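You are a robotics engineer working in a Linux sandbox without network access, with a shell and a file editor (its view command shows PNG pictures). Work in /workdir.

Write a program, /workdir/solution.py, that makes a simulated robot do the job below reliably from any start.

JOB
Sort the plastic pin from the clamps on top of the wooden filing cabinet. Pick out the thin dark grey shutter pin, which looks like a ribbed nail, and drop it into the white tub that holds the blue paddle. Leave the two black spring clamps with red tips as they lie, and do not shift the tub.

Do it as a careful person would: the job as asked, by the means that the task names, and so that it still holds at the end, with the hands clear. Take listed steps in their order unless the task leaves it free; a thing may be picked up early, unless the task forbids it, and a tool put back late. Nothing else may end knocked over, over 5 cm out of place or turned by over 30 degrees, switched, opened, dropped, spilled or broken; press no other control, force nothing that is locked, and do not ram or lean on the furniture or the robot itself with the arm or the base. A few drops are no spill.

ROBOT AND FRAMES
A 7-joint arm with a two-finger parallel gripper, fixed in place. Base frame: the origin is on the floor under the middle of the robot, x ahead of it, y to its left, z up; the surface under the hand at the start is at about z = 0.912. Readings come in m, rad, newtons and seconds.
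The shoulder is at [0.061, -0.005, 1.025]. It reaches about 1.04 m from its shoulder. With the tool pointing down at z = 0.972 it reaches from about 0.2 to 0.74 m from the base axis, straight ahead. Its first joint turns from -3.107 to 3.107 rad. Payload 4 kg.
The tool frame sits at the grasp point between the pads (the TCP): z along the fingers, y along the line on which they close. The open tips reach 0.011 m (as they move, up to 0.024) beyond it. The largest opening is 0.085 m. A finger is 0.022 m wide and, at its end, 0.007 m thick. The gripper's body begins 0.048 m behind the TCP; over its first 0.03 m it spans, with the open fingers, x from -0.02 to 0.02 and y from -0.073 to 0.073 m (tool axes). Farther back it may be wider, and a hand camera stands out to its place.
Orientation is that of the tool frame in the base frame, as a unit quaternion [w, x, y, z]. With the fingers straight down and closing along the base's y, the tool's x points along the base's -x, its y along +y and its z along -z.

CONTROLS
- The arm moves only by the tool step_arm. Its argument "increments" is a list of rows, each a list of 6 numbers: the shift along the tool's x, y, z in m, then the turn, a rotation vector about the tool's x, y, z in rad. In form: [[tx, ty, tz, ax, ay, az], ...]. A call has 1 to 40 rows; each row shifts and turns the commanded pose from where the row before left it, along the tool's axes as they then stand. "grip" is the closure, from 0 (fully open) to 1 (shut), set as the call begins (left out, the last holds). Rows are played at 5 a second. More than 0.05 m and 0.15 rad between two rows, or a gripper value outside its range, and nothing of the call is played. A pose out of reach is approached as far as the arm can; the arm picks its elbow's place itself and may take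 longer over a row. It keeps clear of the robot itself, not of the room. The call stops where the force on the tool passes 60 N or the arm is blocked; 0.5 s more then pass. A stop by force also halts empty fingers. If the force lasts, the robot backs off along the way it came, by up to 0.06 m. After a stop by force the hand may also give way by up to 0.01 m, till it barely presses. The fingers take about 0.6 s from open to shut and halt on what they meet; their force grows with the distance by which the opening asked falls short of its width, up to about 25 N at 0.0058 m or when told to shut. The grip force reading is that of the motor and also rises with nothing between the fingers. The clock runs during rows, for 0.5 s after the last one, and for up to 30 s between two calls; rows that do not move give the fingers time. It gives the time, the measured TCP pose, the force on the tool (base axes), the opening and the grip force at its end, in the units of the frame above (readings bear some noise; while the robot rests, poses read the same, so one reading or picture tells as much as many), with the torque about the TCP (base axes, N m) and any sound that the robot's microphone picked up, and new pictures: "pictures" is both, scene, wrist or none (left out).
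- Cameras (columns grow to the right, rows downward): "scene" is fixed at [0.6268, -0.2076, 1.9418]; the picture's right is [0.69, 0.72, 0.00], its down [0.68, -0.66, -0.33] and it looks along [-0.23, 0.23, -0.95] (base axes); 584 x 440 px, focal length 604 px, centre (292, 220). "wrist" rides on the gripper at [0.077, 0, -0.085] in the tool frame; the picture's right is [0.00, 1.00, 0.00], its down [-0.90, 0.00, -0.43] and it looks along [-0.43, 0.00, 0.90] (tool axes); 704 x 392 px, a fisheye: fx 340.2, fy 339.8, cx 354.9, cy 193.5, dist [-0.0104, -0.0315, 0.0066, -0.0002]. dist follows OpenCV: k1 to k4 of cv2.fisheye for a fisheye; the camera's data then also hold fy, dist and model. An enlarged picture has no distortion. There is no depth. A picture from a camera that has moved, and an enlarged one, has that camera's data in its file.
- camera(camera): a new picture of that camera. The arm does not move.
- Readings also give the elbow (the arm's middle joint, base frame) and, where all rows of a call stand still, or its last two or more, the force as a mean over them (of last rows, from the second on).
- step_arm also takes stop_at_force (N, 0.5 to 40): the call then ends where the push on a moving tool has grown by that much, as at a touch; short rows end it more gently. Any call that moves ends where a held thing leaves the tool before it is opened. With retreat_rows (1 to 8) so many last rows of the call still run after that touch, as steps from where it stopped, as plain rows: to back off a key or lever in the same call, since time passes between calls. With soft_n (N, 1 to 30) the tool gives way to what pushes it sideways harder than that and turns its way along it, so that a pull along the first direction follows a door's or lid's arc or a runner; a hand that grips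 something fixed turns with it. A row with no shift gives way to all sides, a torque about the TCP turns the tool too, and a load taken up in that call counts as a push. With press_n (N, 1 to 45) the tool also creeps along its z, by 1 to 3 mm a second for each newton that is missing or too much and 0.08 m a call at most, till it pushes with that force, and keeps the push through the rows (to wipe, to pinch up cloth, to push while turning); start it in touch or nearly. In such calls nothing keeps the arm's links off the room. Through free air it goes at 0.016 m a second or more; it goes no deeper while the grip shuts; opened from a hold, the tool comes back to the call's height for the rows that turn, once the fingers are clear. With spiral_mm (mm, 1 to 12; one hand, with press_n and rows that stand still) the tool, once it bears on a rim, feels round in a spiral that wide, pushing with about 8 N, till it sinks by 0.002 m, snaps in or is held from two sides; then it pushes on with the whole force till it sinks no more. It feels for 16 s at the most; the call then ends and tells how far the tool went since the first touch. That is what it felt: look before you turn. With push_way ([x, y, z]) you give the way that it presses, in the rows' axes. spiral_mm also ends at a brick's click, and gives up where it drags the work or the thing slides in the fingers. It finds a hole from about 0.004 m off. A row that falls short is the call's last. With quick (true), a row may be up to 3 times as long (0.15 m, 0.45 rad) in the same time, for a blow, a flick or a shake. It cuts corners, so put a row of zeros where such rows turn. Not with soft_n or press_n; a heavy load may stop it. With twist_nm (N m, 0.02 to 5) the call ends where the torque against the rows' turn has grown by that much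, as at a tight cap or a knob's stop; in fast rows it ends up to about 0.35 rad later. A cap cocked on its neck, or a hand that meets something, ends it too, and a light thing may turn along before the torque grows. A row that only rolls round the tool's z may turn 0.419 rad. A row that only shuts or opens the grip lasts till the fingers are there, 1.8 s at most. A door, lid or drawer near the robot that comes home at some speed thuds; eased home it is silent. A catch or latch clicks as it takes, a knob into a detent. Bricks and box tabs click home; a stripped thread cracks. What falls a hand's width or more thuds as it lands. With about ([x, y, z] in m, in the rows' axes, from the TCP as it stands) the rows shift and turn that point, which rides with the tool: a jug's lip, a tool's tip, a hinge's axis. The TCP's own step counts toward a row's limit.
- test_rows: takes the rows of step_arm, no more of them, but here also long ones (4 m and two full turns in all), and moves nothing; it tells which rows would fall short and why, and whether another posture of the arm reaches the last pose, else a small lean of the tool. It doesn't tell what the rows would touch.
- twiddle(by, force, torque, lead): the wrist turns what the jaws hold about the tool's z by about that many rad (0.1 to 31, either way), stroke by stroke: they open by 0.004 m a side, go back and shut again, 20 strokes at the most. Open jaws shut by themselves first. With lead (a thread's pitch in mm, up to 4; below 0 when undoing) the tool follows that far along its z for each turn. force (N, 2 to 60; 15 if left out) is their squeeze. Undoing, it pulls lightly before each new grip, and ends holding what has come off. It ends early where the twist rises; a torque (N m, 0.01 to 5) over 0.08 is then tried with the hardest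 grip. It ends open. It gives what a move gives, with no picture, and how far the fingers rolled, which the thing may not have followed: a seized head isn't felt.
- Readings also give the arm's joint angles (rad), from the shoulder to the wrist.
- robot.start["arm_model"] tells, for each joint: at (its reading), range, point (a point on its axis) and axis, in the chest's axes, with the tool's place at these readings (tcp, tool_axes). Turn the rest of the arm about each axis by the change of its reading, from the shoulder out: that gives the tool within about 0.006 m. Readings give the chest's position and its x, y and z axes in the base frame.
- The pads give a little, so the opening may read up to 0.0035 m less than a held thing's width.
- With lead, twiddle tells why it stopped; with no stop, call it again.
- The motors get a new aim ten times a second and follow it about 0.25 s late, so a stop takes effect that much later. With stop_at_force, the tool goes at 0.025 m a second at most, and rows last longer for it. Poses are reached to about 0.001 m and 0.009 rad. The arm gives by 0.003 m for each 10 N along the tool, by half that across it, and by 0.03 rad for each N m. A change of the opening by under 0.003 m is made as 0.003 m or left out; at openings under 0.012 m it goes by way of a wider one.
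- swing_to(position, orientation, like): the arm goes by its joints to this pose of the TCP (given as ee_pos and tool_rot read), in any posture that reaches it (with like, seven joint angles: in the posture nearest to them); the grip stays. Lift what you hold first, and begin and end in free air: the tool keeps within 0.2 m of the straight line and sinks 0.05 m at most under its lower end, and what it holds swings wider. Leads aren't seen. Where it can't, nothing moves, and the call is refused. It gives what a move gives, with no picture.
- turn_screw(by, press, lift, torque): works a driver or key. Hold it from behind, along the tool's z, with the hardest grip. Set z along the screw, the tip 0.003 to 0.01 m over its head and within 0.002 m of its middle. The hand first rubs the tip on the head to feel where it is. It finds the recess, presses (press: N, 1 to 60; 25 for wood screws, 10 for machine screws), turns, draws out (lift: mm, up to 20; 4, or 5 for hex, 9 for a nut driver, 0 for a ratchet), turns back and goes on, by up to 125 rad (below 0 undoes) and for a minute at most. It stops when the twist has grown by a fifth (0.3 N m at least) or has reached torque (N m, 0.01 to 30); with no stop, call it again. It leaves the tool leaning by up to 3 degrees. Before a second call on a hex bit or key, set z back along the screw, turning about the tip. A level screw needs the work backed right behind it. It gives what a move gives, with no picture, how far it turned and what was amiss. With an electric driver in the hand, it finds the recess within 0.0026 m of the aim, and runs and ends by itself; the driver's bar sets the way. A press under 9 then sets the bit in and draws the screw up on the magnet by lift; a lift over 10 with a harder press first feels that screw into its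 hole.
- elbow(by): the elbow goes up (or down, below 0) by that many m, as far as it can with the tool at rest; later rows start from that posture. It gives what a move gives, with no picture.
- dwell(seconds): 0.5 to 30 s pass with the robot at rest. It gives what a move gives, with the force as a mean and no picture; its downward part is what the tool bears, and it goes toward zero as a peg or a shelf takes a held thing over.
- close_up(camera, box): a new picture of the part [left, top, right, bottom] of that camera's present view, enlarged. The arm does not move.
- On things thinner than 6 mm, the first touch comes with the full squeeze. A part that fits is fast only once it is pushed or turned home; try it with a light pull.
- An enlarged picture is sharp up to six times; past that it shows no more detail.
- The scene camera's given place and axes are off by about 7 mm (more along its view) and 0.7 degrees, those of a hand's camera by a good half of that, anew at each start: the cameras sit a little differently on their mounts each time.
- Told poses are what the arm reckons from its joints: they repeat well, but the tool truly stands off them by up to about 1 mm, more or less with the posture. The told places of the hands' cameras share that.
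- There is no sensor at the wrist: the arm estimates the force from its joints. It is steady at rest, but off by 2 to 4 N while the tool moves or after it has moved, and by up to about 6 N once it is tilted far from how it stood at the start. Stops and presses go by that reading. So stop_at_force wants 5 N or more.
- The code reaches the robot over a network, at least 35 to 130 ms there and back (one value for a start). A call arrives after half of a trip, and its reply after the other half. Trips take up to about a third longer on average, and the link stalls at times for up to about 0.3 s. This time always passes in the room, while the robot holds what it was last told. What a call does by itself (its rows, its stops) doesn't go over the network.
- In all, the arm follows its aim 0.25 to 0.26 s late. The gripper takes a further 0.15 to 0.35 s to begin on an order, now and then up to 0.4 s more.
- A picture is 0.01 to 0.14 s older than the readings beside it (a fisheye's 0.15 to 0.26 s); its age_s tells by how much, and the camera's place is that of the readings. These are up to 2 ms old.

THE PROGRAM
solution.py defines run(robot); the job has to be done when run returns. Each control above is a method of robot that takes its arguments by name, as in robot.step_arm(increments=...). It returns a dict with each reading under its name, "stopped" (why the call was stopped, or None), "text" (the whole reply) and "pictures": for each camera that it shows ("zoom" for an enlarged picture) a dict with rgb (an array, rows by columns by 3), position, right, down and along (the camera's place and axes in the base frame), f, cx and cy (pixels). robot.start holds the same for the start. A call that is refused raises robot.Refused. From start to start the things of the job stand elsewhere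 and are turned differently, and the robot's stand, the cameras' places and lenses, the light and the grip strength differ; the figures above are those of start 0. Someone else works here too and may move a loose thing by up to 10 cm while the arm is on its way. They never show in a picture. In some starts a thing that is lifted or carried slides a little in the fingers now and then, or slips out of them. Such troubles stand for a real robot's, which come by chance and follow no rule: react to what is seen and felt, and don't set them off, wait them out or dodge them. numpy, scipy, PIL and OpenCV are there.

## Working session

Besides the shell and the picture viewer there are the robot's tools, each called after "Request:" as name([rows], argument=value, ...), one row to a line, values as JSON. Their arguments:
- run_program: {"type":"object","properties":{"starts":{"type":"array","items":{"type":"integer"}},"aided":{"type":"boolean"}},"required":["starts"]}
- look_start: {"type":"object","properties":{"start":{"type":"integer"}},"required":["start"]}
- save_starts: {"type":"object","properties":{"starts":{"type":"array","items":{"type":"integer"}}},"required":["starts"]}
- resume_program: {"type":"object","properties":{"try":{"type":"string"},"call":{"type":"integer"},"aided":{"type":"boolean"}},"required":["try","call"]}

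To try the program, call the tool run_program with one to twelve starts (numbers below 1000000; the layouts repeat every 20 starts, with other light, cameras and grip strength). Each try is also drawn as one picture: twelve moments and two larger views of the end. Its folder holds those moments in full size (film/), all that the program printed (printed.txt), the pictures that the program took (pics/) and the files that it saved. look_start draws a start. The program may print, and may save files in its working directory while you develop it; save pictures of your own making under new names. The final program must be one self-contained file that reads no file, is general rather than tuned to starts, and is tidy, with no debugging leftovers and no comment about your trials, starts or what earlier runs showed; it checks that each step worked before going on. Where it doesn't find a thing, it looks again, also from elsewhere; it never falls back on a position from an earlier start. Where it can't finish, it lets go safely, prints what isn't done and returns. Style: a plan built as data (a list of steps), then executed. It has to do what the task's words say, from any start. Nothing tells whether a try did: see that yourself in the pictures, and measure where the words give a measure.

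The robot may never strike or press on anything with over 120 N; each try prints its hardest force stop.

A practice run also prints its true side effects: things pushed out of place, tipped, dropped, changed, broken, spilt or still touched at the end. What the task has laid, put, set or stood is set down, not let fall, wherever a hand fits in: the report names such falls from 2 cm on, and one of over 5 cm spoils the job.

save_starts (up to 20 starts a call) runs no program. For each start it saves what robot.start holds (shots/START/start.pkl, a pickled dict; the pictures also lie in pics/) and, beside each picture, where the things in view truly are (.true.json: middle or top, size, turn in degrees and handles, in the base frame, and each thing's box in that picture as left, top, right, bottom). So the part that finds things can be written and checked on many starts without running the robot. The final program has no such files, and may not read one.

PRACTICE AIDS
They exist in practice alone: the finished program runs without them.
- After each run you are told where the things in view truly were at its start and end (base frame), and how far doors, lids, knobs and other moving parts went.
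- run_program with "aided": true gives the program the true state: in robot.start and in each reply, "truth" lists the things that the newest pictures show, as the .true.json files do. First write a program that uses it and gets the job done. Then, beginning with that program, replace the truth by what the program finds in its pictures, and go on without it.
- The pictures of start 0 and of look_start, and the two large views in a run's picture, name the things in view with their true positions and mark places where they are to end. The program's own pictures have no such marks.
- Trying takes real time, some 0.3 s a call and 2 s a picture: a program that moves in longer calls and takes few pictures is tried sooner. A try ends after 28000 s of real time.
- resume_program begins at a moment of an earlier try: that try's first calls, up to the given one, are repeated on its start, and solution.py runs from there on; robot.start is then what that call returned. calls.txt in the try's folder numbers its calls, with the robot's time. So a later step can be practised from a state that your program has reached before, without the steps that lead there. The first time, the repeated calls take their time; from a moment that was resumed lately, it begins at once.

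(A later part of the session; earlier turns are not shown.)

Request:
run_program(starts=[104,108,109,111,113,114,115,118,119,120,122,126])

```text
start 104: the program ran to its end; ended at 40 s after 25 calls; force stops 0; side effects: none; picture: runs/008_start104/film.png
truly, at the start (base frame, m): mangled pin middle [0.668, -0.009, 0.918], turned 135.0 degrees; old compound tub middle [0.453, -0.17, 0.975], turned -155.0 degrees; spring clamp middle [0.963, 0.022, 0.925], turned 168.0 degrees; spring clamp middle [0.741, -0.189, 0.924], turned -142.0 degrees; plastic paint paddle middle [0.431, -0.191, 1.002], turned 134.0 degrees; cordless drill middle [0.357, -0.257, 1.023], turned 140.0 degrees
truly, at the end (base frame, m): mangled pin middle [0.483, -0.157, 0.93], turned -169.0 degrees; old compound tub middle [0.453, -0.17, 0.975], turned -155.0 degrees; spring clamp middle [0.963, 0.022, 0.925], turned 168.0 degrees; spring clamp middle [0.741, -0.189, 0.924], turned -142.0 degrees; plastic paint paddle middle [0.431, -0.191, 1.002], turned 134.0 degrees; cordless drill middle [0.357, -0.257, 1.023], turned 140.0 degrees; cordless drill middle [0.31, -0.375, 1.023], turned 127.0 degrees; tape measure middle [0.672, -0.318, 0.945], turned 135.0 degrees
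  grasp [0.    0.    0.    0.032] pin [0.668 0.001] 44 t 8.2
Done: the pin is in the tub.

start 108: the program ran to its end; ended at 40 s after 25 calls; force stops 0; side effects: none; picture: runs/008_start108/film.png
truly, at the start (base frame, m): mangled pin middle [0.668, -0.009, 0.918], turned 135.0 degrees; old compound tub middle [0.453, -0.17, 0.975], turned -155.0 degrees; spring clamp middle [0.664, 0.122, 0.925], turned 25.0 degrees; spring clamp middle [0.832, -0.008, 0.924], turned -157.0 degrees; plastic paint paddle middle [0.431, -0.191, 1.002], turned 134.0 degrees; cordless drill middle [0.357, -0.257, 1.023], turned 140.0 degrees; cordless drill middle [0.31, -0.375, 1.023], turned 127.0 degrees
truly, at the end (base frame, m): mangled pin middle [0.475, -0.147, 0.931], turned 35.0 degrees; old compound tub middle [0.453, -0.17, 0.975], turned -155.0 degrees; spring clamp middle [0.664, 0.122, 0.925], turned 25.0 degrees; spring clamp middle [0.832, -0.008, 0.924], turned -157.0 degrees; plastic paint paddle middle [0.431, -0.191, 1.002], turned 134.0 degrees; cordless drill middle [0.357, -0.257, 1.023], turned 140.0 degrees; cordless drill middle [0.31, -0.375, 1.023], turned 127.0 degrees; tape measure middle [0.672, -0.318, 0.945], turned 135.0 degrees
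  grasp [0.    0.    0.    0.032] pin [ 0.67  -0.009] 44 t 8.2
Done: the pin is in the tub.

start 109: the program ran to its end; ended at 42 s after 25 calls; force stops 0; side effects: none; picture: runs/008_start109/film.png
truly, at the start (base frame, m): mangled pin middle [0.668, -0.009, 0.918], turned 135.0 degrees; old compound tub middle [0.453, -0.17, 0.975], turned -155.0 degrees; spring clamp middle [0.797, 0.255, 0.925], turned -70.0 degrees; spring clamp middle [0.755, -0.234, 0.924], turned 173.0 degrees; cordless drill middle [0.31, -0.375, 1.023], turned 127.0 degrees; cordless drill middle [0.357, -0.257, 1.023], turned 140.0 degrees; plastic paint paddle middle [0.431, -0.191, 1.002], turned 134.0 degrees
truly, at the end (base frame, m): mangled pin middle [0.478, -0.15, 0.929], turned 54.0 degrees; old compound tub middle [0.453, -0.17, 0.975], turned -155.0 degrees; spring clamp middle [0.797, 0.255, 0.925], turned -70.0 degrees; spring clamp middle [0.755, -0.234, 0.924], turned 173.0 degrees; plastic paint paddle middle [0.431, -0.191, 1.001], turned 134.0 degrees; cordless drill middle [0.357, -0.257, 1.023], turned 140.0 degrees; cordless drill middle [0.31, -0.375, 1.023], turned 127.0 degrees; tape measure middle [0.672, -0.318, 0.945], turned 135.0 degrees
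  grasp [0.    0.    0.    0.032] pin [ 0.665 -0.006] 44 t 8.5
Done: the pin is in the tub.

start 111: the program ran to its end; ended at 40 s after 25 calls; force stops 0; side effects: none; picture: runs/008_start111/film.png
truly, at the start (base frame, m): mangled pin middle [0.668, -0.08, 0.918], turned 135.0 degrees; old compound tub middle [0.453, -0.24, 0.975], turned -155.0 degrees; spring clamp middle [0.826, 0.076, 0.925], turned -93.0 degrees; spring clamp middle [0.751, -0.205, 0.924], turned -148.0 degrees; plastic paint paddle middle [0.431, -0.262, 1.002], turned 134.0 degrees; cordless drill middle [0.357, -0.328, 1.023], turned 140.0 degrees; cordless drill middle [0.31, -0.445, 1.023], turned 127.0 degrees
truly, at the end (base frame, m): mangled pin middle [0.483, -0.23, 0.931], turned -167.0 degrees; old compound tub middle [0.453, -0.24, 0.975], turned -155.0 degrees; spring clamp middle [0.826, 0.076, 0.925], turned -93.0 degrees; spring clamp middle [0.751, -0.205, 0.924], turned -148.0 degrees; plastic paint paddle middle [0.431, -0.262, 1.002], turned 134.0 degrees; cordless drill middle [0.357, -0.328, 1.023], turned 140.0 degrees; cordless drill middle [0.31, -0.445, 1.023], turned 127.0 degrees; tape measure middle [0.672, -0.389, 0.945], turned 135.0 degrees
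  grasp [0.    0.    0.    0.032] pin [ 0.669 -0.082] 44 t 8.0
Done: the pin is in the tub.

start 113: the program ran to its end; ended at 40 s after 25 calls; force stops 0; side effects: none; picture: runs/008_start113/film.png
truly, at the start (base frame, m): mangled pin middle [0.633, -0.045, 0.918], turned 135.0 degrees; old compound tub middle [0.417, -0.205, 0.975], turned -155.0 degrees; spring clamp middle [0.694, 0.049, 0.925], turned 161.0 degrees; spring clamp middle [0.663, -0.205, 0.924], turned -10.0 degrees
truly, at the end (base frame, m): mangled pin middle [0.438, -0.181, 0.93], turned 64.0 degrees; old compound tub middle [0.417, -0.205, 0.975], turned -155.0 degrees; spring clamp middle [0.694, 0.049, 0.925], turned 161.0 degrees; spring clamp middle [0.663, -0.205, 0.924], turned -10.0 degrees; plastic paint paddle middle [0.396, -0.227, 1.001], turned 134.0 degrees; cordless drill middle [0.322, -0.293, 1.023], turned 140.0 degrees; cordless drill middle [0.275, -0.41, 1.023], turned 127.0 degrees; tape measure middle [0.637, -0.353, 0.945], turned 135.0 degrees
  grasp [0.    0.    0.    0.032] pin [ 0.63  -0.039] 44 t 8.6
Done: the pin is in the tub.

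start 114: the program ran to its end; ended at 41 s after 25 calls; force stops 0; side effects: none; picture: runs/008_start114/film.png
truly, at the start (base frame, m): mangled pin middle [0.597, -0.009, 0.918], turned 135.0 degrees; old compound tub middle [0.382, -0.17, 0.975], turned -155.0 degrees; spring clamp middle [0.882, -0.103, 0.925], turned -118.0 degrees; spring clamp middle [0.611, -0.17, 0.924], turned 53.0 degrees; cordless drill middle [0.286, -0.257, 1.023], turned 140.0 degrees; cordless drill middle [0.24, -0.375, 1.023], turned 127.0 degrees; plastic paint paddle middle [0.36, -0.191, 1.002], turned 134.0 degrees; tape measure middle [0.601, -0.318, 0.945], turned 135.0 degrees
truly, at the end (base frame, m): mangled pin middle [0.403, -0.146, 0.93], turned 44.0 degrees; old compound tub middle [0.382, -0.17, 0.975], turned -155.0 degrees; spring clamp middle [0.882, -0.103, 0.925], turned -118.0 degrees; spring clamp middle [0.611, -0.17, 0.924], turned 53.0 degrees; plastic paint paddle middle [0.36, -0.191, 1.002], turned 134.0 degrees; cordless drill middle [0.286, -0.257, 1.023], turned 140.0 degrees; cordless drill middle [0.24, -0.375, 1.023], turned 127.0 degrees; tape measure middle [0.601, -0.318, 0.945], turned 135.0 degrees
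truly, parts that move: upper side filing cabinet drawer slides from 0 (shut) to 313 (open) mm: 0 at the start, 0 to 0 on the way, 0 at the end
  grasp [0.    0.    0.    0.032] pin [ 0.605 -0.009] 45 t 8.3
Done: the pin is in the tub.

start 115: the program ran to its end; ended at 40 s after 25 calls; force stops 0; side effects: none; picture: runs/008_start115/film.png
truly, at the start (base frame, m): mangled pin middle [0.633, -0.045, 0.918], turned 135.0 degrees; old compound tub middle [0.417, -0.205, 0.975], turned -155.0 degrees; spring clamp middle [0.789, 0.108, 0.925], turned 5.0 degrees; spring clamp middle [0.565, 0.006, 0.924], turned -118.0 degrees; cordless drill middle [0.322, -0.293, 1.023], turned 140.0 degrees; plastic paint paddle middle [0.396, -0.227, 1.002], turned 134.0 degrees; cordless drill middle [0.275, -0.41, 1.023], turned 127.0 degrees; tape measure middle [0.637, -0.353, 0.945], turned 135.0 degrees
truly, at the end (base frame, m): mangled pin middle [0.441, -0.184, 0.929], turned 14.0 degrees; old compound tub middle [0.417, -0.205, 0.975], turned -155.0 degrees; spring clamp middle [0.789, 0.108, 0.925], turned 5.0 degrees; spring clamp middle [0.565, 0.006, 0.924], turned -118.0 degrees; plastic paint paddle middle [0.395, -0.227, 1.002], turned 134.0 degrees; cordless drill middle [0.322, -0.293, 1.023], turned 140.0 degrees; cordless drill middle [0.275, -0.41, 1.023], turned 127.0 degrees; tape measure middle [0.637, -0.353, 0.945], turned 135.0 degrees
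  grasp [0.    0.    0.    0.032] pin [ 0.64  -0.046] 44 t 8.3
Done: the pin is in the tub.

start 118: the program ran to its end; ended at 40 s after 25 calls; force stops 0; side effects: none; picture: runs/008_start118/film.png
truly, at the start (base frame, m): mangled pin middle [0.597, -0.009, 0.918], turned 135.0 degrees; old compound tub middle [0.382, -0.17, 0.975], turned -155.0 degrees; spring clamp middle [0.767, -0.08, 0.925], turned 123.0 degrees; spring clamp middle [0.655, -0.21, 0.924], turned -95.0 degrees
truly, at the end (base frame, m): mangled pin middle [0.401, -0.145, 0.929], turned 65.0 degrees; old compound tub middle [0.382, -0.17, 0.975], turned -155.0 degrees; spring clamp middle [0.767, -0.08, 0.925], turned 123.0 degrees; spring clamp middle [0.655, -0.21, 0.924], turned -95.0 degrees; plastic paint paddle middle [0.36, -0.191, 1.001], turned 134.0 degrees; cordless drill middle [0.286, -0.257, 1.023], turned 140.0 degrees; cordless drill middle [0.24, -0.375, 1.023], turned 127.0 degrees; tape measure middle [0.601, -0.318, 0.945], turned 135.0 degrees
  grasp [0.    0.    0.    0.032] pin [ 0.596 -0.006] 44 t 8.6
Done: the pin is in the tub.

start 119: the program ran to its end; ended at 42 s after 25 calls; force stops 0; side effects: none; picture: runs/008_start119/film.png
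truly, at the start (base frame, m): mangled pin middle [0.633, -0.045, 0.918], turned 135.0 degrees; old compound tub middle [0.417, -0.205, 0.975], turned -155.0 degrees; spring clamp middle [0.785, 0.036, 0.925], turned 11.0 degrees; spring clamp middle [0.479, -0.015, 0.924], turned 47.0 degrees; cordless drill middle [0.322, -0.293, 1.023], turned 140.0 degrees; plastic paint paddle middle [0.396, -0.227, 1.002], turned 134.0 degrees; cordless drill middle [0.275, -0.41, 1.023], turned 127.0 degrees
truly, at the end (base frame, m): mangled pin middle [0.444, -0.188, 0.932], turned -136.0 degrees; old compound tub middle [0.417, -0.205, 0.975], turned -155.0 degrees; spring clamp middle [0.785, 0.036, 0.925], turned 11.0 degrees; spring clamp middle [0.479, -0.015, 0.924], turned 47.0 degrees; plastic paint paddle middle [0.396, -0.226, 1.001], turned 134.0 degrees; cordless drill middle [0.322, -0.293, 1.023], turned 140.0 degrees; cordless drill middle [0.275, -0.41, 1.023], turned 127.0 degrees; tape measure middle [0.637, -0.353, 0.945], turned 135.0 degrees
  grasp [0.    0.    0.    0.032] pin [ 0.64  -0.039] 45 t 8.5
Done: the pin is in the tub.

start 120: the program ran to its end; ended at 41 s after 25 calls; force stops 0; side effects: none; picture: runs/008_start120/film.png
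truly, at the start (base frame, m): mangled pin middle [0.633, 0.026, 0.918], turned 135.0 degrees; old compound tub middle [0.417, -0.134, 0.975], turned -155.0 degrees; spring clamp middle [0.636, 0.221, 0.925], turned 81.0 degrees; spring clamp middle [0.504, 0.083, 0.924], turned 54.0 degrees; cordless drill middle [0.322, -0.222, 1.023], turned 140.0 degrees; plastic paint paddle middle [0.396, -0.156, 1.002], turned 134.0 degrees; cordless drill middle [0.275, -0.339, 1.023], turned 127.0 degrees; tape measure middle [0.637, -0.283, 0.945], turned 135.0 degrees
truly, at the end (base frame, m): mangled pin middle [0.447, -0.123, 0.932], turned -6.0 degrees; old compound tub middle [0.417, -0.134, 0.975], turned -155.0 degrees; spring clamp middle [0.636, 0.221, 0.925], turned 81.0 degrees; spring clamp middle [0.504, 0.083, 0.924], turned 54.0 degrees; plastic paint paddle middle [0.396, -0.156, 1.001], turned 134.0 degrees; cordless drill middle [0.322, -0.222, 1.023], turned 140.0 degrees; cordless drill middle [0.275, -0.339, 1.023], turned 127.0 degrees; tape measure middle [0.637, -0.283, 0.945], turned 135.0 degrees
  grasp [0.    0.    0.    0.032] pin [0.635 0.031] 44 t 8.8
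Done: the pin is in the tub.

start 122: the program ran to its end; ended at 40 s after 25 calls; force stops 0; side effects: none; picture: runs/008_start122/film.png
truly, at the start (base frame, m): mangled pin middle [0.704, -0.045, 0.918], turned 135.0 degrees; old compound tub middle [0.488, -0.205, 0.975], turned -155.0 degrees; spring clamp middle [0.74, 0.16, 0.925], turned -32.0 degrees; spring clamp middle [0.575, -0.101, 0.924], turned -32.0 degrees; cordless drill middle [0.392, -0.293, 1.023], turned 140.0 degrees; plastic paint paddle middle [0.466, -0.227, 1.002], turned 134.0 degrees; cordless drill middle [0.346, -0.41, 1.023], turned 127.0 degrees
truly, at the end (base frame, m): mangled pin middle [0.517, -0.192, 0.932], turned -154.0 degrees; old compound tub middle [0.488, -0.205, 0.975], turned -155.0 degrees; spring clamp middle [0.74, 0.16, 0.925], turned -32.0 degrees; spring clamp middle [0.575, -0.101, 0.924], turned -32.0 degrees; plastic paint paddle middle [0.466, -0.227, 1.002], turned 134.0 degrees; cordless drill middle [0.392, -0.293, 1.023], turned 140.0 degrees; cordless drill middle [0.346, -0.41, 1.023], turned 127.0 degrees; tape measure middle [0.707, -0.353, 0.945], turned 135.0 degrees
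truly, parts that move: upper side filing cabinet drawer slides from 0 (shut) to 313 (open) mm: 0 at the start, 0 to 0 on the way, 0 at the end
  grasp [0.    0.    0.    0.032] pin [ 0.705 -0.041] 45 t 8.3
Done: the pin is in the tub.

start 126: the program ran to its end; ended at 40 s after 25 calls; force stops 0; side effects: none; picture: runs/008_start126/film.png
truly, at the start (base frame, m): mangled pin middle [0.668, -0.08, 0.918], turned 135.0 degrees; old compound tub middle [0.453, -0.24, 0.975], turned -155.0 degrees; spring clamp middle [0.827, -0.17, 0.925], turned 170.0 degrees; spring clamp middle [0.556, -0.148, 0.924], turned -60.0 degrees; cordless drill middle [0.357, -0.328, 1.023], turned 140.0 degrees; plastic paint paddle middle [0.431, -0.262, 1.002], turned 134.0 degrees; cordless drill middle [0.31, -0.445, 1.023], turned 127.0 degrees
truly, at the end (base frame, m): mangled pin middle [0.469, -0.213, 0.93], turned -131.0 degrees; old compound tub middle [0.453, -0.24, 0.975], turned -155.0 degrees; spring clamp middle [0.827, -0.17, 0.925], turned 170.0 degrees; spring clamp middle [0.556, -0.148, 0.924], turned -60.0 degrees; plastic paint paddle middle [0.431, -0.262, 1.002], turned 134.0 degrees; cordless drill middle [0.357, -0.328, 1.023], turned 140.0 degrees; cordless drill middle [0.31, -0.445, 1.023], turned 127.0 degrees; tape measure middle [0.672, -0.389, 0.945], turned 135.0 degrees
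  grasp [0.    0.    0.    0.032] pin [ 0.672 -0.077] 44 t 8.0
Done: the pin is in the tub.
```

```bash
cd /workdir; cat dev/mk.sh; cat dev/dbg.py; cat -n dev/main.py | sed -n 1,330p
```

```text
#!/bin/bash
# builds solution.py = dev/main.py + optional debugging tail
cd /workdir; cat dev/main.py "$@" > solution.py


# ---- development wrapper
import pickle as _pk, time as _tm
_run = run
_LOG = []
class _Spy:
    def __init__(s, r): s._r = r; s.start = r.start; s.Refused = r.Refused; s.last = r.start
    def __getattr__(s, n):
        f = getattr(s._r, n)
        def g(**k):
            o = f(**k)
            if 'ee_pos' in o: s.last = o
            _LOG.append((_STEP[0], n, k, o, s.last)); return o
        return g
_STEP = ['']
def _wrapstep(st):
    def act(job):
        _STEP[0] = st.name; st.action(job)
        if st.name == 'choose a grasp': print('  grasp', np.round(job.grasp, 3), 'pin', np.round(job.pin.centre[:2], 3), round(np.degrees(job.pin.yaw)), 't', job.arm.reading['time_s'])
    return st._replace(action=act)
PLAN[:] = [_wrapstep(s) for s in PLAN]
def run(robot):
    spy = _Spy(robot)
    try:
        if '_prelude' in globals(): _prelude(spy); spy.start = dict(robot.start, **{k: v for k, v in spy.last.items() if k != 'pictures'}); spy.start['pictures'] = spy.camera(camera='wrist')['pictures']
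        _run(spy)
    finally: _pk.dump([('start', 'start', {}, robot.start, robot.start)] + _LOG, open('log.pkl', 'wb'))
     1	"""Pick the shutter pin off the cabinet top and drop it into the tub that holds the blue paddle.
     2	
     3	PLAN, at the end of the file, lists the steps. Each checks its own result and raises Setback
     4	if it is not as it should be; the plan then goes back to the step named for that case.
     5	Lengths are in m, angles in rad, places in the base frame unless said otherwise.
     6	"""
     7	from collections import namedtuple
     8	from itertools import product
     9	
    10	import cv2
    11	import numpy as np
    12	from scipy.spatial.transform import Rotation
    13	
    14	# The things.
    15	TOP_Z = 0.912                  # the cabinet top as given; the fingertips feel for the real one
    16	PIN_LENGTH = 0.076
    17	PIN_RADIUS = 0.0045            # over the ribs
    18	HEAD_RADIUS = 0.009
    19	PIN_Z = TOP_Z + 0.006          # its axis as it lies
    20	CLAMP_TOP_Z = TOP_Z + 0.03
    21	RIM_Z = TOP_Z + 0.125
    22	RIM_RADIUS = 0.065
    23	FOOT_RADIUS = 0.054
    24	
    25	# The hand, in tool axes.
    26	FULL_GAP = 0.085
    27	TIP = 0.0235                   # how far the nearly shut fingers reach beyond the TCP
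    28	FINGER_HALF_WIDTH = 0.011
    29	TIP_THICKNESS = 0.007          # over a finger's last 0.01 m
    30	FINGER_THICKNESS = 0.013
    31	SHAFT_GAPS = (0.003, 0.012)    # openings that mean the pin's shaft is held
    32	
    33	# The way of working.
    34	TRAVEL_Z = TOP_Z + 0.28        # the TCP passes over everything on the top at this height
    35	CARRY_Z = RIM_Z + 0.06
    36	SURVEY_HEIGHT = 0.42           # of the hand camera over the top
    37	TUB_VIEW_HEIGHT = 0.33
    38	WORK_AREA = (np.array([0.45, 0.0, PIN_Z]), 0.6)  # middle and half size of the square in reach
    39	TOUCH_FORCE = 7.0
    40	MAX_SETBACKS = 12
    41	
    42	UP = np.array([0.0, 0.0, 1.0])
    43	NO_LEAN = np.zeros(3)
    44	
    45	Pin = namedtuple("Pin", "centre yaw score")        # yaw runs from its point to its head
    46	Tub = namedtuple("Tub", "centre paddle_yaw")       # the paddle's top leans toward paddle_yaw
    47	Grasp = namedtuple("Grasp", "along turn pitch gap")  # relative to the pin
    48	Pose = namedtuple("Pose", "position yaw lean")     # lean: rotation vector off straight down
    49	Step = namedtuple("Step", "name action back_to")
    50	
    51	
    52	class Setback(Exception):
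    53	    """A step did not come out as it should."""
    54	
    55	
    56	# ---------------------------------------------------------------- geometry
    57	
    58	def wrap(angle):
    59	    return (angle + np.pi) % (2 * np.pi) - np.pi
    60	
    61	
    62	def heading(vector):
    63	    return np.arctan2(vector[1], vector[0])
    64	
    65	
    66	def level(yaw):
    67	    """The level unit vector with that heading."""
    68	    return np.array([np.cos(yaw), np.sin(yaw), 0.0])
    69	
    70	
    71	def at_height(point, z):
    72	    return np.array([point[0], point[1], z])
    73	
    74	
    75	def apart(points, point):
    76	    """Level distance."""
    77	    return np.linalg.norm((np.asarray(points) - point)[..., :2], axis=-1)
    78	
    79	
    80	def lean_toward(yaw, angle):
    81	    """The lean that swings the fingers from straight down toward that heading."""
    82	    return angle * np.cross(level(yaw), UP)
    83	
    84	
    85	def tool_axes(yaw, lean):
    86	    """The tool's axes as columns: pointing down with its x along yaw, then leaned."""
    87	    upright = np.column_stack([level(yaw), np.cross(-UP, level(yaw)), -UP])
    88	    return Rotation.from_rotvec(lean).as_matrix() @ upright
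    89	
    90	
    91	def project(picture, points):
    92	    """Pixels (column, row) of points in a pinhole or fisheye picture."""
    93	    rays = np.asarray(points) - picture["position"]
    94	    x, y, z = (rays @ picture[axis] for axis in ("right", "down", "along"))
    95	    if "dist" in picture:
    96	        radius = np.hypot(x, y) + 1e-9
    97	        angle = np.arctan2(radius, z)
    98	        scale = angle * np.polyval([*picture["dist"][::-1], 1.0], angle ** 2) / radius
    99	        scale = np.where(angle < 1.05, scale, 1e6)  # beyond the lens's image circle
   100	    else:
   101	        scale = 1 / np.maximum(z, 1e-6)
   102	    return np.stack([picture["cx"] + picture["f"] * x * scale,
   103	                     picture["cy"] + picture.get("fy", picture["f"]) * y * scale], axis=-1)
   104	
   105	
   106	# ---------------------------------------------------------------- seeing
   107	
   108	class PlaneView:
   109	    """A picture redrawn to scale on a square of a plane (a level one unless axes are given)."""
   110	
   111	    def __init__(self, picture, centre, half_size, pitch=0.001, axes=np.eye(3)[:2]):
   112	        self.centre, self.pitch, self.axes = np.asarray(centre, float), pitch, axes
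   113	        self.eye = np.asarray(picture["position"])
   114	        self.middle = int(round(half_size / pitch))
   115	        rows, columns = np.indices((2 * self.middle + 1,) * 2)
   116	        self.points = self.point(np.stack([columns, rows], axis=-1))
   117	        pixels = project(picture, self.points).astype(np.float32)
   118	        height, width = picture["rgb"].shape[:2]
   119	        self.seen = ((pixels >= 0) & (pixels <= (width - 1, height - 1))).all(axis=-1)
   120	        smooth = cv2.GaussianBlur(picture["rgb"].astype(np.float32), (0, 0), 0.7)
   121	        self.rgb = cv2.remap(smooth, np.clip(pixels, -9, 9999), None, cv2.INTER_LINEAR)
   122	        red, green, blue = np.moveaxis(self.rgb, -1, 0)
   123	        yellowness = (green - blue) / (green + blue + 15)  # shadows hardly change it
   124	        self.wood = yellowness > 0.42
   125	        self.red = (red > 2.4 * green + 10) & (red > 50) & (yellowness < 0.36)
   126	        self.blue = (blue > 1.15 * red + 4) & (blue > green)
   127	
   128	    def point(self, cells):
   129	        return self.centre + ((np.asarray(cells) - self.middle) * self.pitch) @ self.axes
   130	
   131	    def read(self, layer, points):
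   132	        """The values of a layer of this view at those points."""
   133	        cells = (np.asarray(points) - self.centre) @ self.axes.T / self.pitch + self.middle
   134	        cells = np.clip(np.rint(cells).astype(int), 0, 2 * self.middle)
   135	        return layer[cells[..., 1], cells[..., 0]]
   136	
   137	    def morph(self, layer, operation, radius):
   138	        size = 2 * int(round(radius / self.pitch)) + 1
   139	        disc = cv2.getStructuringElement(cv2.MORPH_ELLIPSE, (size, size))
   140	        if layer.dtype == bool:
   141	            return cv2.morphologyEx(layer.astype(np.uint8), operation, disc) > 0
   142	        return cv2.morphologyEx(layer, operation, disc)
   143	
   144	    def distance_to(self, mask):
   145	        cells = cv2.distanceTransform((~mask).astype(np.uint8), cv2.DIST_L2, 5)
   146	        return np.minimum(cells, 1 / self.pitch) * self.pitch
   147	
   148	    def outline(self):
   149	        """The mask of the wooden top with all that covers it."""
   150	        patches = self.morph(self.wood, cv2.MORPH_OPEN, 0.006).astype(np.uint8)
   151	        count, labels, stats, _ = cv2.connectedComponentsWithStats(patches)
   152	        hull = np.zeros_like(patches)
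   153	        if count > 1:
   154	            largest = (labels == 1 + np.argmax(stats[1:, cv2.CC_STAT_AREA])).astype(np.uint8)
   155	            cv2.fillConvexPoly(hull, cv2.convexHull(cv2.findNonZero(largest)), 1)
   156	        return hull > 0
   157	
   158	
   159	def best_bar(view, rate, allowed):
   160	    """The pin-sized bar that rates highest. rate is given mean(layer, part of the bar)."""
   161	    reach = int((PIN_LENGTH / 2 + 0.012) / view.pitch)
   162	    y, x = np.mgrid[-reach:reach + 1, -reach:reach + 1] * view.pitch
   163	    best = Pin(view.centre, 0.0, 0.0)
   164	    for yaw in np.radians(np.arange(0, 180, 5)):
   165	        along, across = x * np.cos(yaw) + y * np.sin(yaw), y * np.cos(yaw) - x * np.sin(yaw)
   166	        to_end = PIN_LENGTH / 2 - abs(along)
   167	        parts = {"core": (to_end > 0.002) & (abs(across) < 0.0016),
   168	                 "left": (to_end > 0.011) & (abs(across - PIN_RADIUS - 0.002) < 0.0016),
   169	                 "right": (to_end > 0.011) & (abs(across + PIN_RADIUS + 0.002) < 0.0016),
   170	                 "ends": (abs(to_end + 0.005) < 0.004) & (abs(across) < PIN_RADIUS)}
   171	
   172	        def mean(layer, part):
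   173	            kernel = (parts[part] / parts[part].sum()).astype(np.float32)
   174	            return cv2.filter2D(layer.astype(np.float32), -1, kernel, borderType=cv2.BORDER_CONSTANT)
   175	
   176	        score = rate(mean) * allowed
   177	        cell = np.unravel_index(np.argmax(score), score.shape)
   178	        if score[cell] > best.score:
   179	            best = Pin(view.point(cell[::-1]), yaw, float(score[cell]))
   180	    return best
   181	
   182	
   183	def find_pin(view, coarse=False):
   184	    """The pin lying on the wood: a thin grey bar without red. None if there is no such thing.
   185	
   186	    In a coarse picture its colour runs into the wood's, so its darkness counts as well.
   187	    """
   188	    solid, bare = ~view.wood, view.wood
   189	    if coarse:
   190	        green = view.rgb[..., 1]
   191	        shade = green / (view.morph(green, cv2.MORPH_CLOSE, 0.012) + 1)
   192	        solid, bare = solid | (shade < 0.62), bare & (shade > 0.5)
   193	    solid = solid & view.seen & ~view.red & ~view.blue
   194	
   195	    def rate(mean):
   196	        flanks = mean(bare, "left") * mean(bare, "right")
   197	        return mean(solid, "core") ** 2 * flanks * (0.7 + 0.3 * mean(bare, "ends"))
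   198	
   199	    pin = best_bar(view, rate, view.outline() & (view.distance_to(view.red) > 0.005))
   200	    if pin.score < 0.35:
   201	        return None
   202	    centre, yaw, points = pin.centre, pin.yaw, view.points[solid]
   203	    for _ in range(2):
   204	        along, across = ((points - centre) @ level(yaw + turn) for turn in (0, np.pi / 2))
   205	        shaft = (abs(along) < 0.027) & (abs(across) < PIN_RADIUS + 0.001)
   206	        slope, offset = np.polyfit(along[shaft], across[shaft], 1)
   207	        centre, yaw = centre + offset * level(yaw + np.pi / 2), yaw + np.arctan(slope)
   208	    ends = (abs(abs(along) - PIN_LENGTH / 2 + 0.004) < 0.006) & (abs(across) < HEAD_RADIUS)
   209	    return Pin(centre, yaw if along[ends].sum() > 0 else yaw + np.pi, pin.score)
   210	
   211	
   212	def find_tub(picture, around, half_size, pitch=0.002):
   213	    """The round rim that has the blue paddle in it, or None."""
   214	    view = PlaneView(picture, at_height(around, RIM_Z), half_size, pitch)
   215	    blue = view.morph(view.blue, cv2.MORPH_OPEN, 0.004)
   216	    if not blue.any():
   217	        return None
   218	    white = cv2.GaussianBlur(np.log(view.rgb.min(axis=-1) + 30), (0, 0), 0.001 / pitch)
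   219	    slope = np.stack([*np.gradient(white, pitch)[::-1], 0 * white], axis=-1) * view.seen[..., None]
   220	    slope /= np.maximum(np.linalg.norm(slope, axis=-1, keepdims=True), 20)  # clear edges count alike
   221	    spokes = np.array([level(yaw) for yaw in np.linspace(0, 2 * np.pi, 72, endpoint=False)])
   222	    centres = view.points[view.distance_to(blue) < 0.7 * RIM_RADIUS]
   223	
   224	    def rim_share(radius):
   225	        edges = view.read(slope, centres[:, None] + radius * spokes)
   226	        return ((edges * spokes).sum(axis=-1) ** 8).mean(axis=1)
   227	
   228	    scores = np.max([rim_share(RIM_RADIUS + step) for step in (-0.002, 0, 0.002)], axis=0)
   229	    if scores.max() < 0.56:
   230	        return None
   231	    near_best = apart(centres, centres[np.argmax(scores)]) < 0.01
   232	    centre = centres[near_best & (scores > 0.9 * scores.max())].mean(axis=0)
   233	    paddle = view.points[blue & (apart(view.points, centre) < 2.5 * RIM_RADIUS)]
   234	    return Tub(centre, heading(apart(paddle, centre) ** 2 @ (paddle - centre)))
   235	
   236	
   237	def pin_shows_in_tub(picture, tub):
   238	    """Whether a dark bar lies on the tub's floor."""
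   239	    view = PlaneView(picture, at_height(tub.centre, TOP_Z + 0.018), RIM_RADIUS + 0.02)
   240	    shade = np.log(view.rgb.max(axis=-1) + 5)
   241	    dark = np.minimum(view.morph(shade, cv2.MORPH_BLACKHAT, 0.007), 0.5)
   242	    bar = best_bar(view, lambda mean: mean(dark, "core") - np.maximum(mean(dark, "left"), mean(dark, "right")),
   243	                   apart(view.points, tub.centre) < FOOT_RADIUS - 0.012)
   244	    return bar.score > 0.18
   245	
   246	
   247	def camera_error(picture, position, axes, gap):
   248	    """How far the hand camera sits off across its view, in tool axes, judged by where the
   249	    fingertips show against the wood. None if they do not stand out."""
   250	    tips = position + axes @ (FINGER_HALF_WIDTH, 0, TIP)
   251	    view = PlaneView(picture, tips, gap / 2 + 0.034, 0.0004, axes.T[1:])
   252	    yellow = view.rgb[..., 1] - view.rgb[..., 2]
   253	    wood = (view.wood & (yellow > 0.4 * np.percentile(yellow, 75))).astype(np.float32)
   254	    reach = int((gap / 2 + 0.018) / view.pitch)
   255	    ahead, across = np.mgrid[-reach:reach + 1, -reach:reach + 1] * view.pitch
   256	    inner_face = 0.085 * gap * np.clip(-ahead / 0.012, 0, 1)  # the part of it that the camera sees
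   257	
   258	    def fingers(half_gap, margin):
   259	        out = abs(across) - half_gap
   260	        thickness = np.where(ahead < margin - 0.01, FINGER_THICKNESS, TIP_THICKNESS)
   261	        return (-0.016 < ahead) & (ahead < margin) & (-inner_face - margin < out) & (out < thickness + margin)
   262	
   263	    def fit(half_gap):
   264	        inside = fingers(half_gap, 0) & ~fingers(half_gap, -0.002)
   265	        outside = fingers(half_gap, 0.002) & ~fingers(half_gap, 0)
   266	        return cv2.matchTemplate(wood, (outside / outside.sum() - inside / inside.sum()).astype(np.float32),
   267	                                 cv2.TM_CCORR)
   268	
   269	    score = np.max([fit(gap / 2 + step) for step in np.linspace(-0.002, 0.002, 9)], axis=0)
   270	    if score.max() < 0.5:
   271	        return None
   272	    row, column = np.unravel_index(np.argmax(score), score.shape)
   273	    shown_at = view.point((column + reach, row + reach))
   274	    ray = (shown_at - view.eye) / np.linalg.norm(shown_at - view.eye)
   275	    error = tips - shown_at
   276	    return axes.T @ (error - (error @ ray) * ray)
   277	
   278	
   279	def lookouts(view):
   280	    """Places spread over the top to look down from, well inside its edges."""
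   281	    inside = view.distance_to(~view.outline()) > 0.12
   282	    reach = apart(view.points, np.zeros(3))
   283	    points = view.points[inside & view.wood & (0.35 < reach) & (reach < 0.8)]
   284	    places = []
   285	    while len(points):
   286	        places.append(points[np.argmin(apart(points, points.mean(axis=0)))])
   287	        points = points[apart(points, places[-1]) > 0.18]
   288	    return places
   289	
   290	
   291	# ---------------------------------------------------------------- room for the hand
   292	
   293	def hand_points(gap):
   294	    """Points that fill the hand, its camera and the space between its fingers (tool axes)."""
   295	    side = gap / 2
   296	    slices = [  # distance behind the tips, x from, x to, half span in y
   297	        (0.000, -0.011, 0.011, side + TIP_THICKNESS),
   298	        (0.010, -0.011, 0.011, side + FINGER_THICKNESS),
   299	        (0.025, -0.011, 0.011, side + FINGER_THICKNESS),
   300	        (0.038, -0.018, 0.018, side + 0.018),
   301	        (0.047, -0.020, 0.020, side + 0.036),
   302	        (0.070, -0.020, 0.020, 0.064),
   303	        (0.095, -0.038, 0.038, 0.068),
   304	        (0.095, 0.040, 0.100, 0.030),
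   305	        (0.125, -0.045, 0.045, 0.060),
   306	        (0.140, 0.040, 0.110, 0.035),
   307	        (0.200, -0.050, 0.080, 0.050)]
   308	    return np.array([(x, y, TIP - behind) for behind, back, front, half in slices
   309	                     for x in np.linspace(back, front, 7) for y in np.linspace(-half, half, 15)])
   310	
   311	
   312	class Surroundings:
   313	    """What stands round the pin, from a view straight down on it."""
   314	
   315	    def __init__(self, view, pin, tub):
   316	        self.view, self.tub = view, tub
   317	        along, across = ((view.points - pin.centre) @ level(pin.yaw + turn) for turn in (0, np.pi / 2))
   318	        radius = np.where(along > PIN_LENGTH / 2 - 0.012, HEAD_RADIUS + 0.003, PIN_RADIUS + 0.002)
   319	        own = (abs(along) < PIN_LENGTH / 2 + 0.005) & (abs(across) < radius)
   320	        things = view.morph(~view.wood & view.seen & view.outline() & ~own, cv2.MORPH_OPEN, 0.001)
   321	        for z, size in np.linspace((TOP_Z, FOOT_RADIUS), (RIM_Z, RIM_RADIUS), 12):
   322	            crossing = view.eye + (view.points - view.eye) * (view.eye[2] - z) / (view.eye[2] - PIN_Z)
   323	            things &= apart(crossing, tub.centre) > size + 0.004  # the tub is known by its shape
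   324	        clamps = things & (view.distance_to(view.red) < 0.075)
   325	        self.to_low = view.distance_to(things)
   326	        self.to_tall = view.distance_to(view.morph(things & ~clamps, cv2.MORPH_OPEN, 0.006))
   327	
   328	    def clearance(self, points):
   329	        """The least level distance from these points to anything that reaches up to them."""
   330	        low, under_rim = points[:, 2] < CLAMP_TOP_Z, points[:, 2] < RIM_Z + 0.005
```

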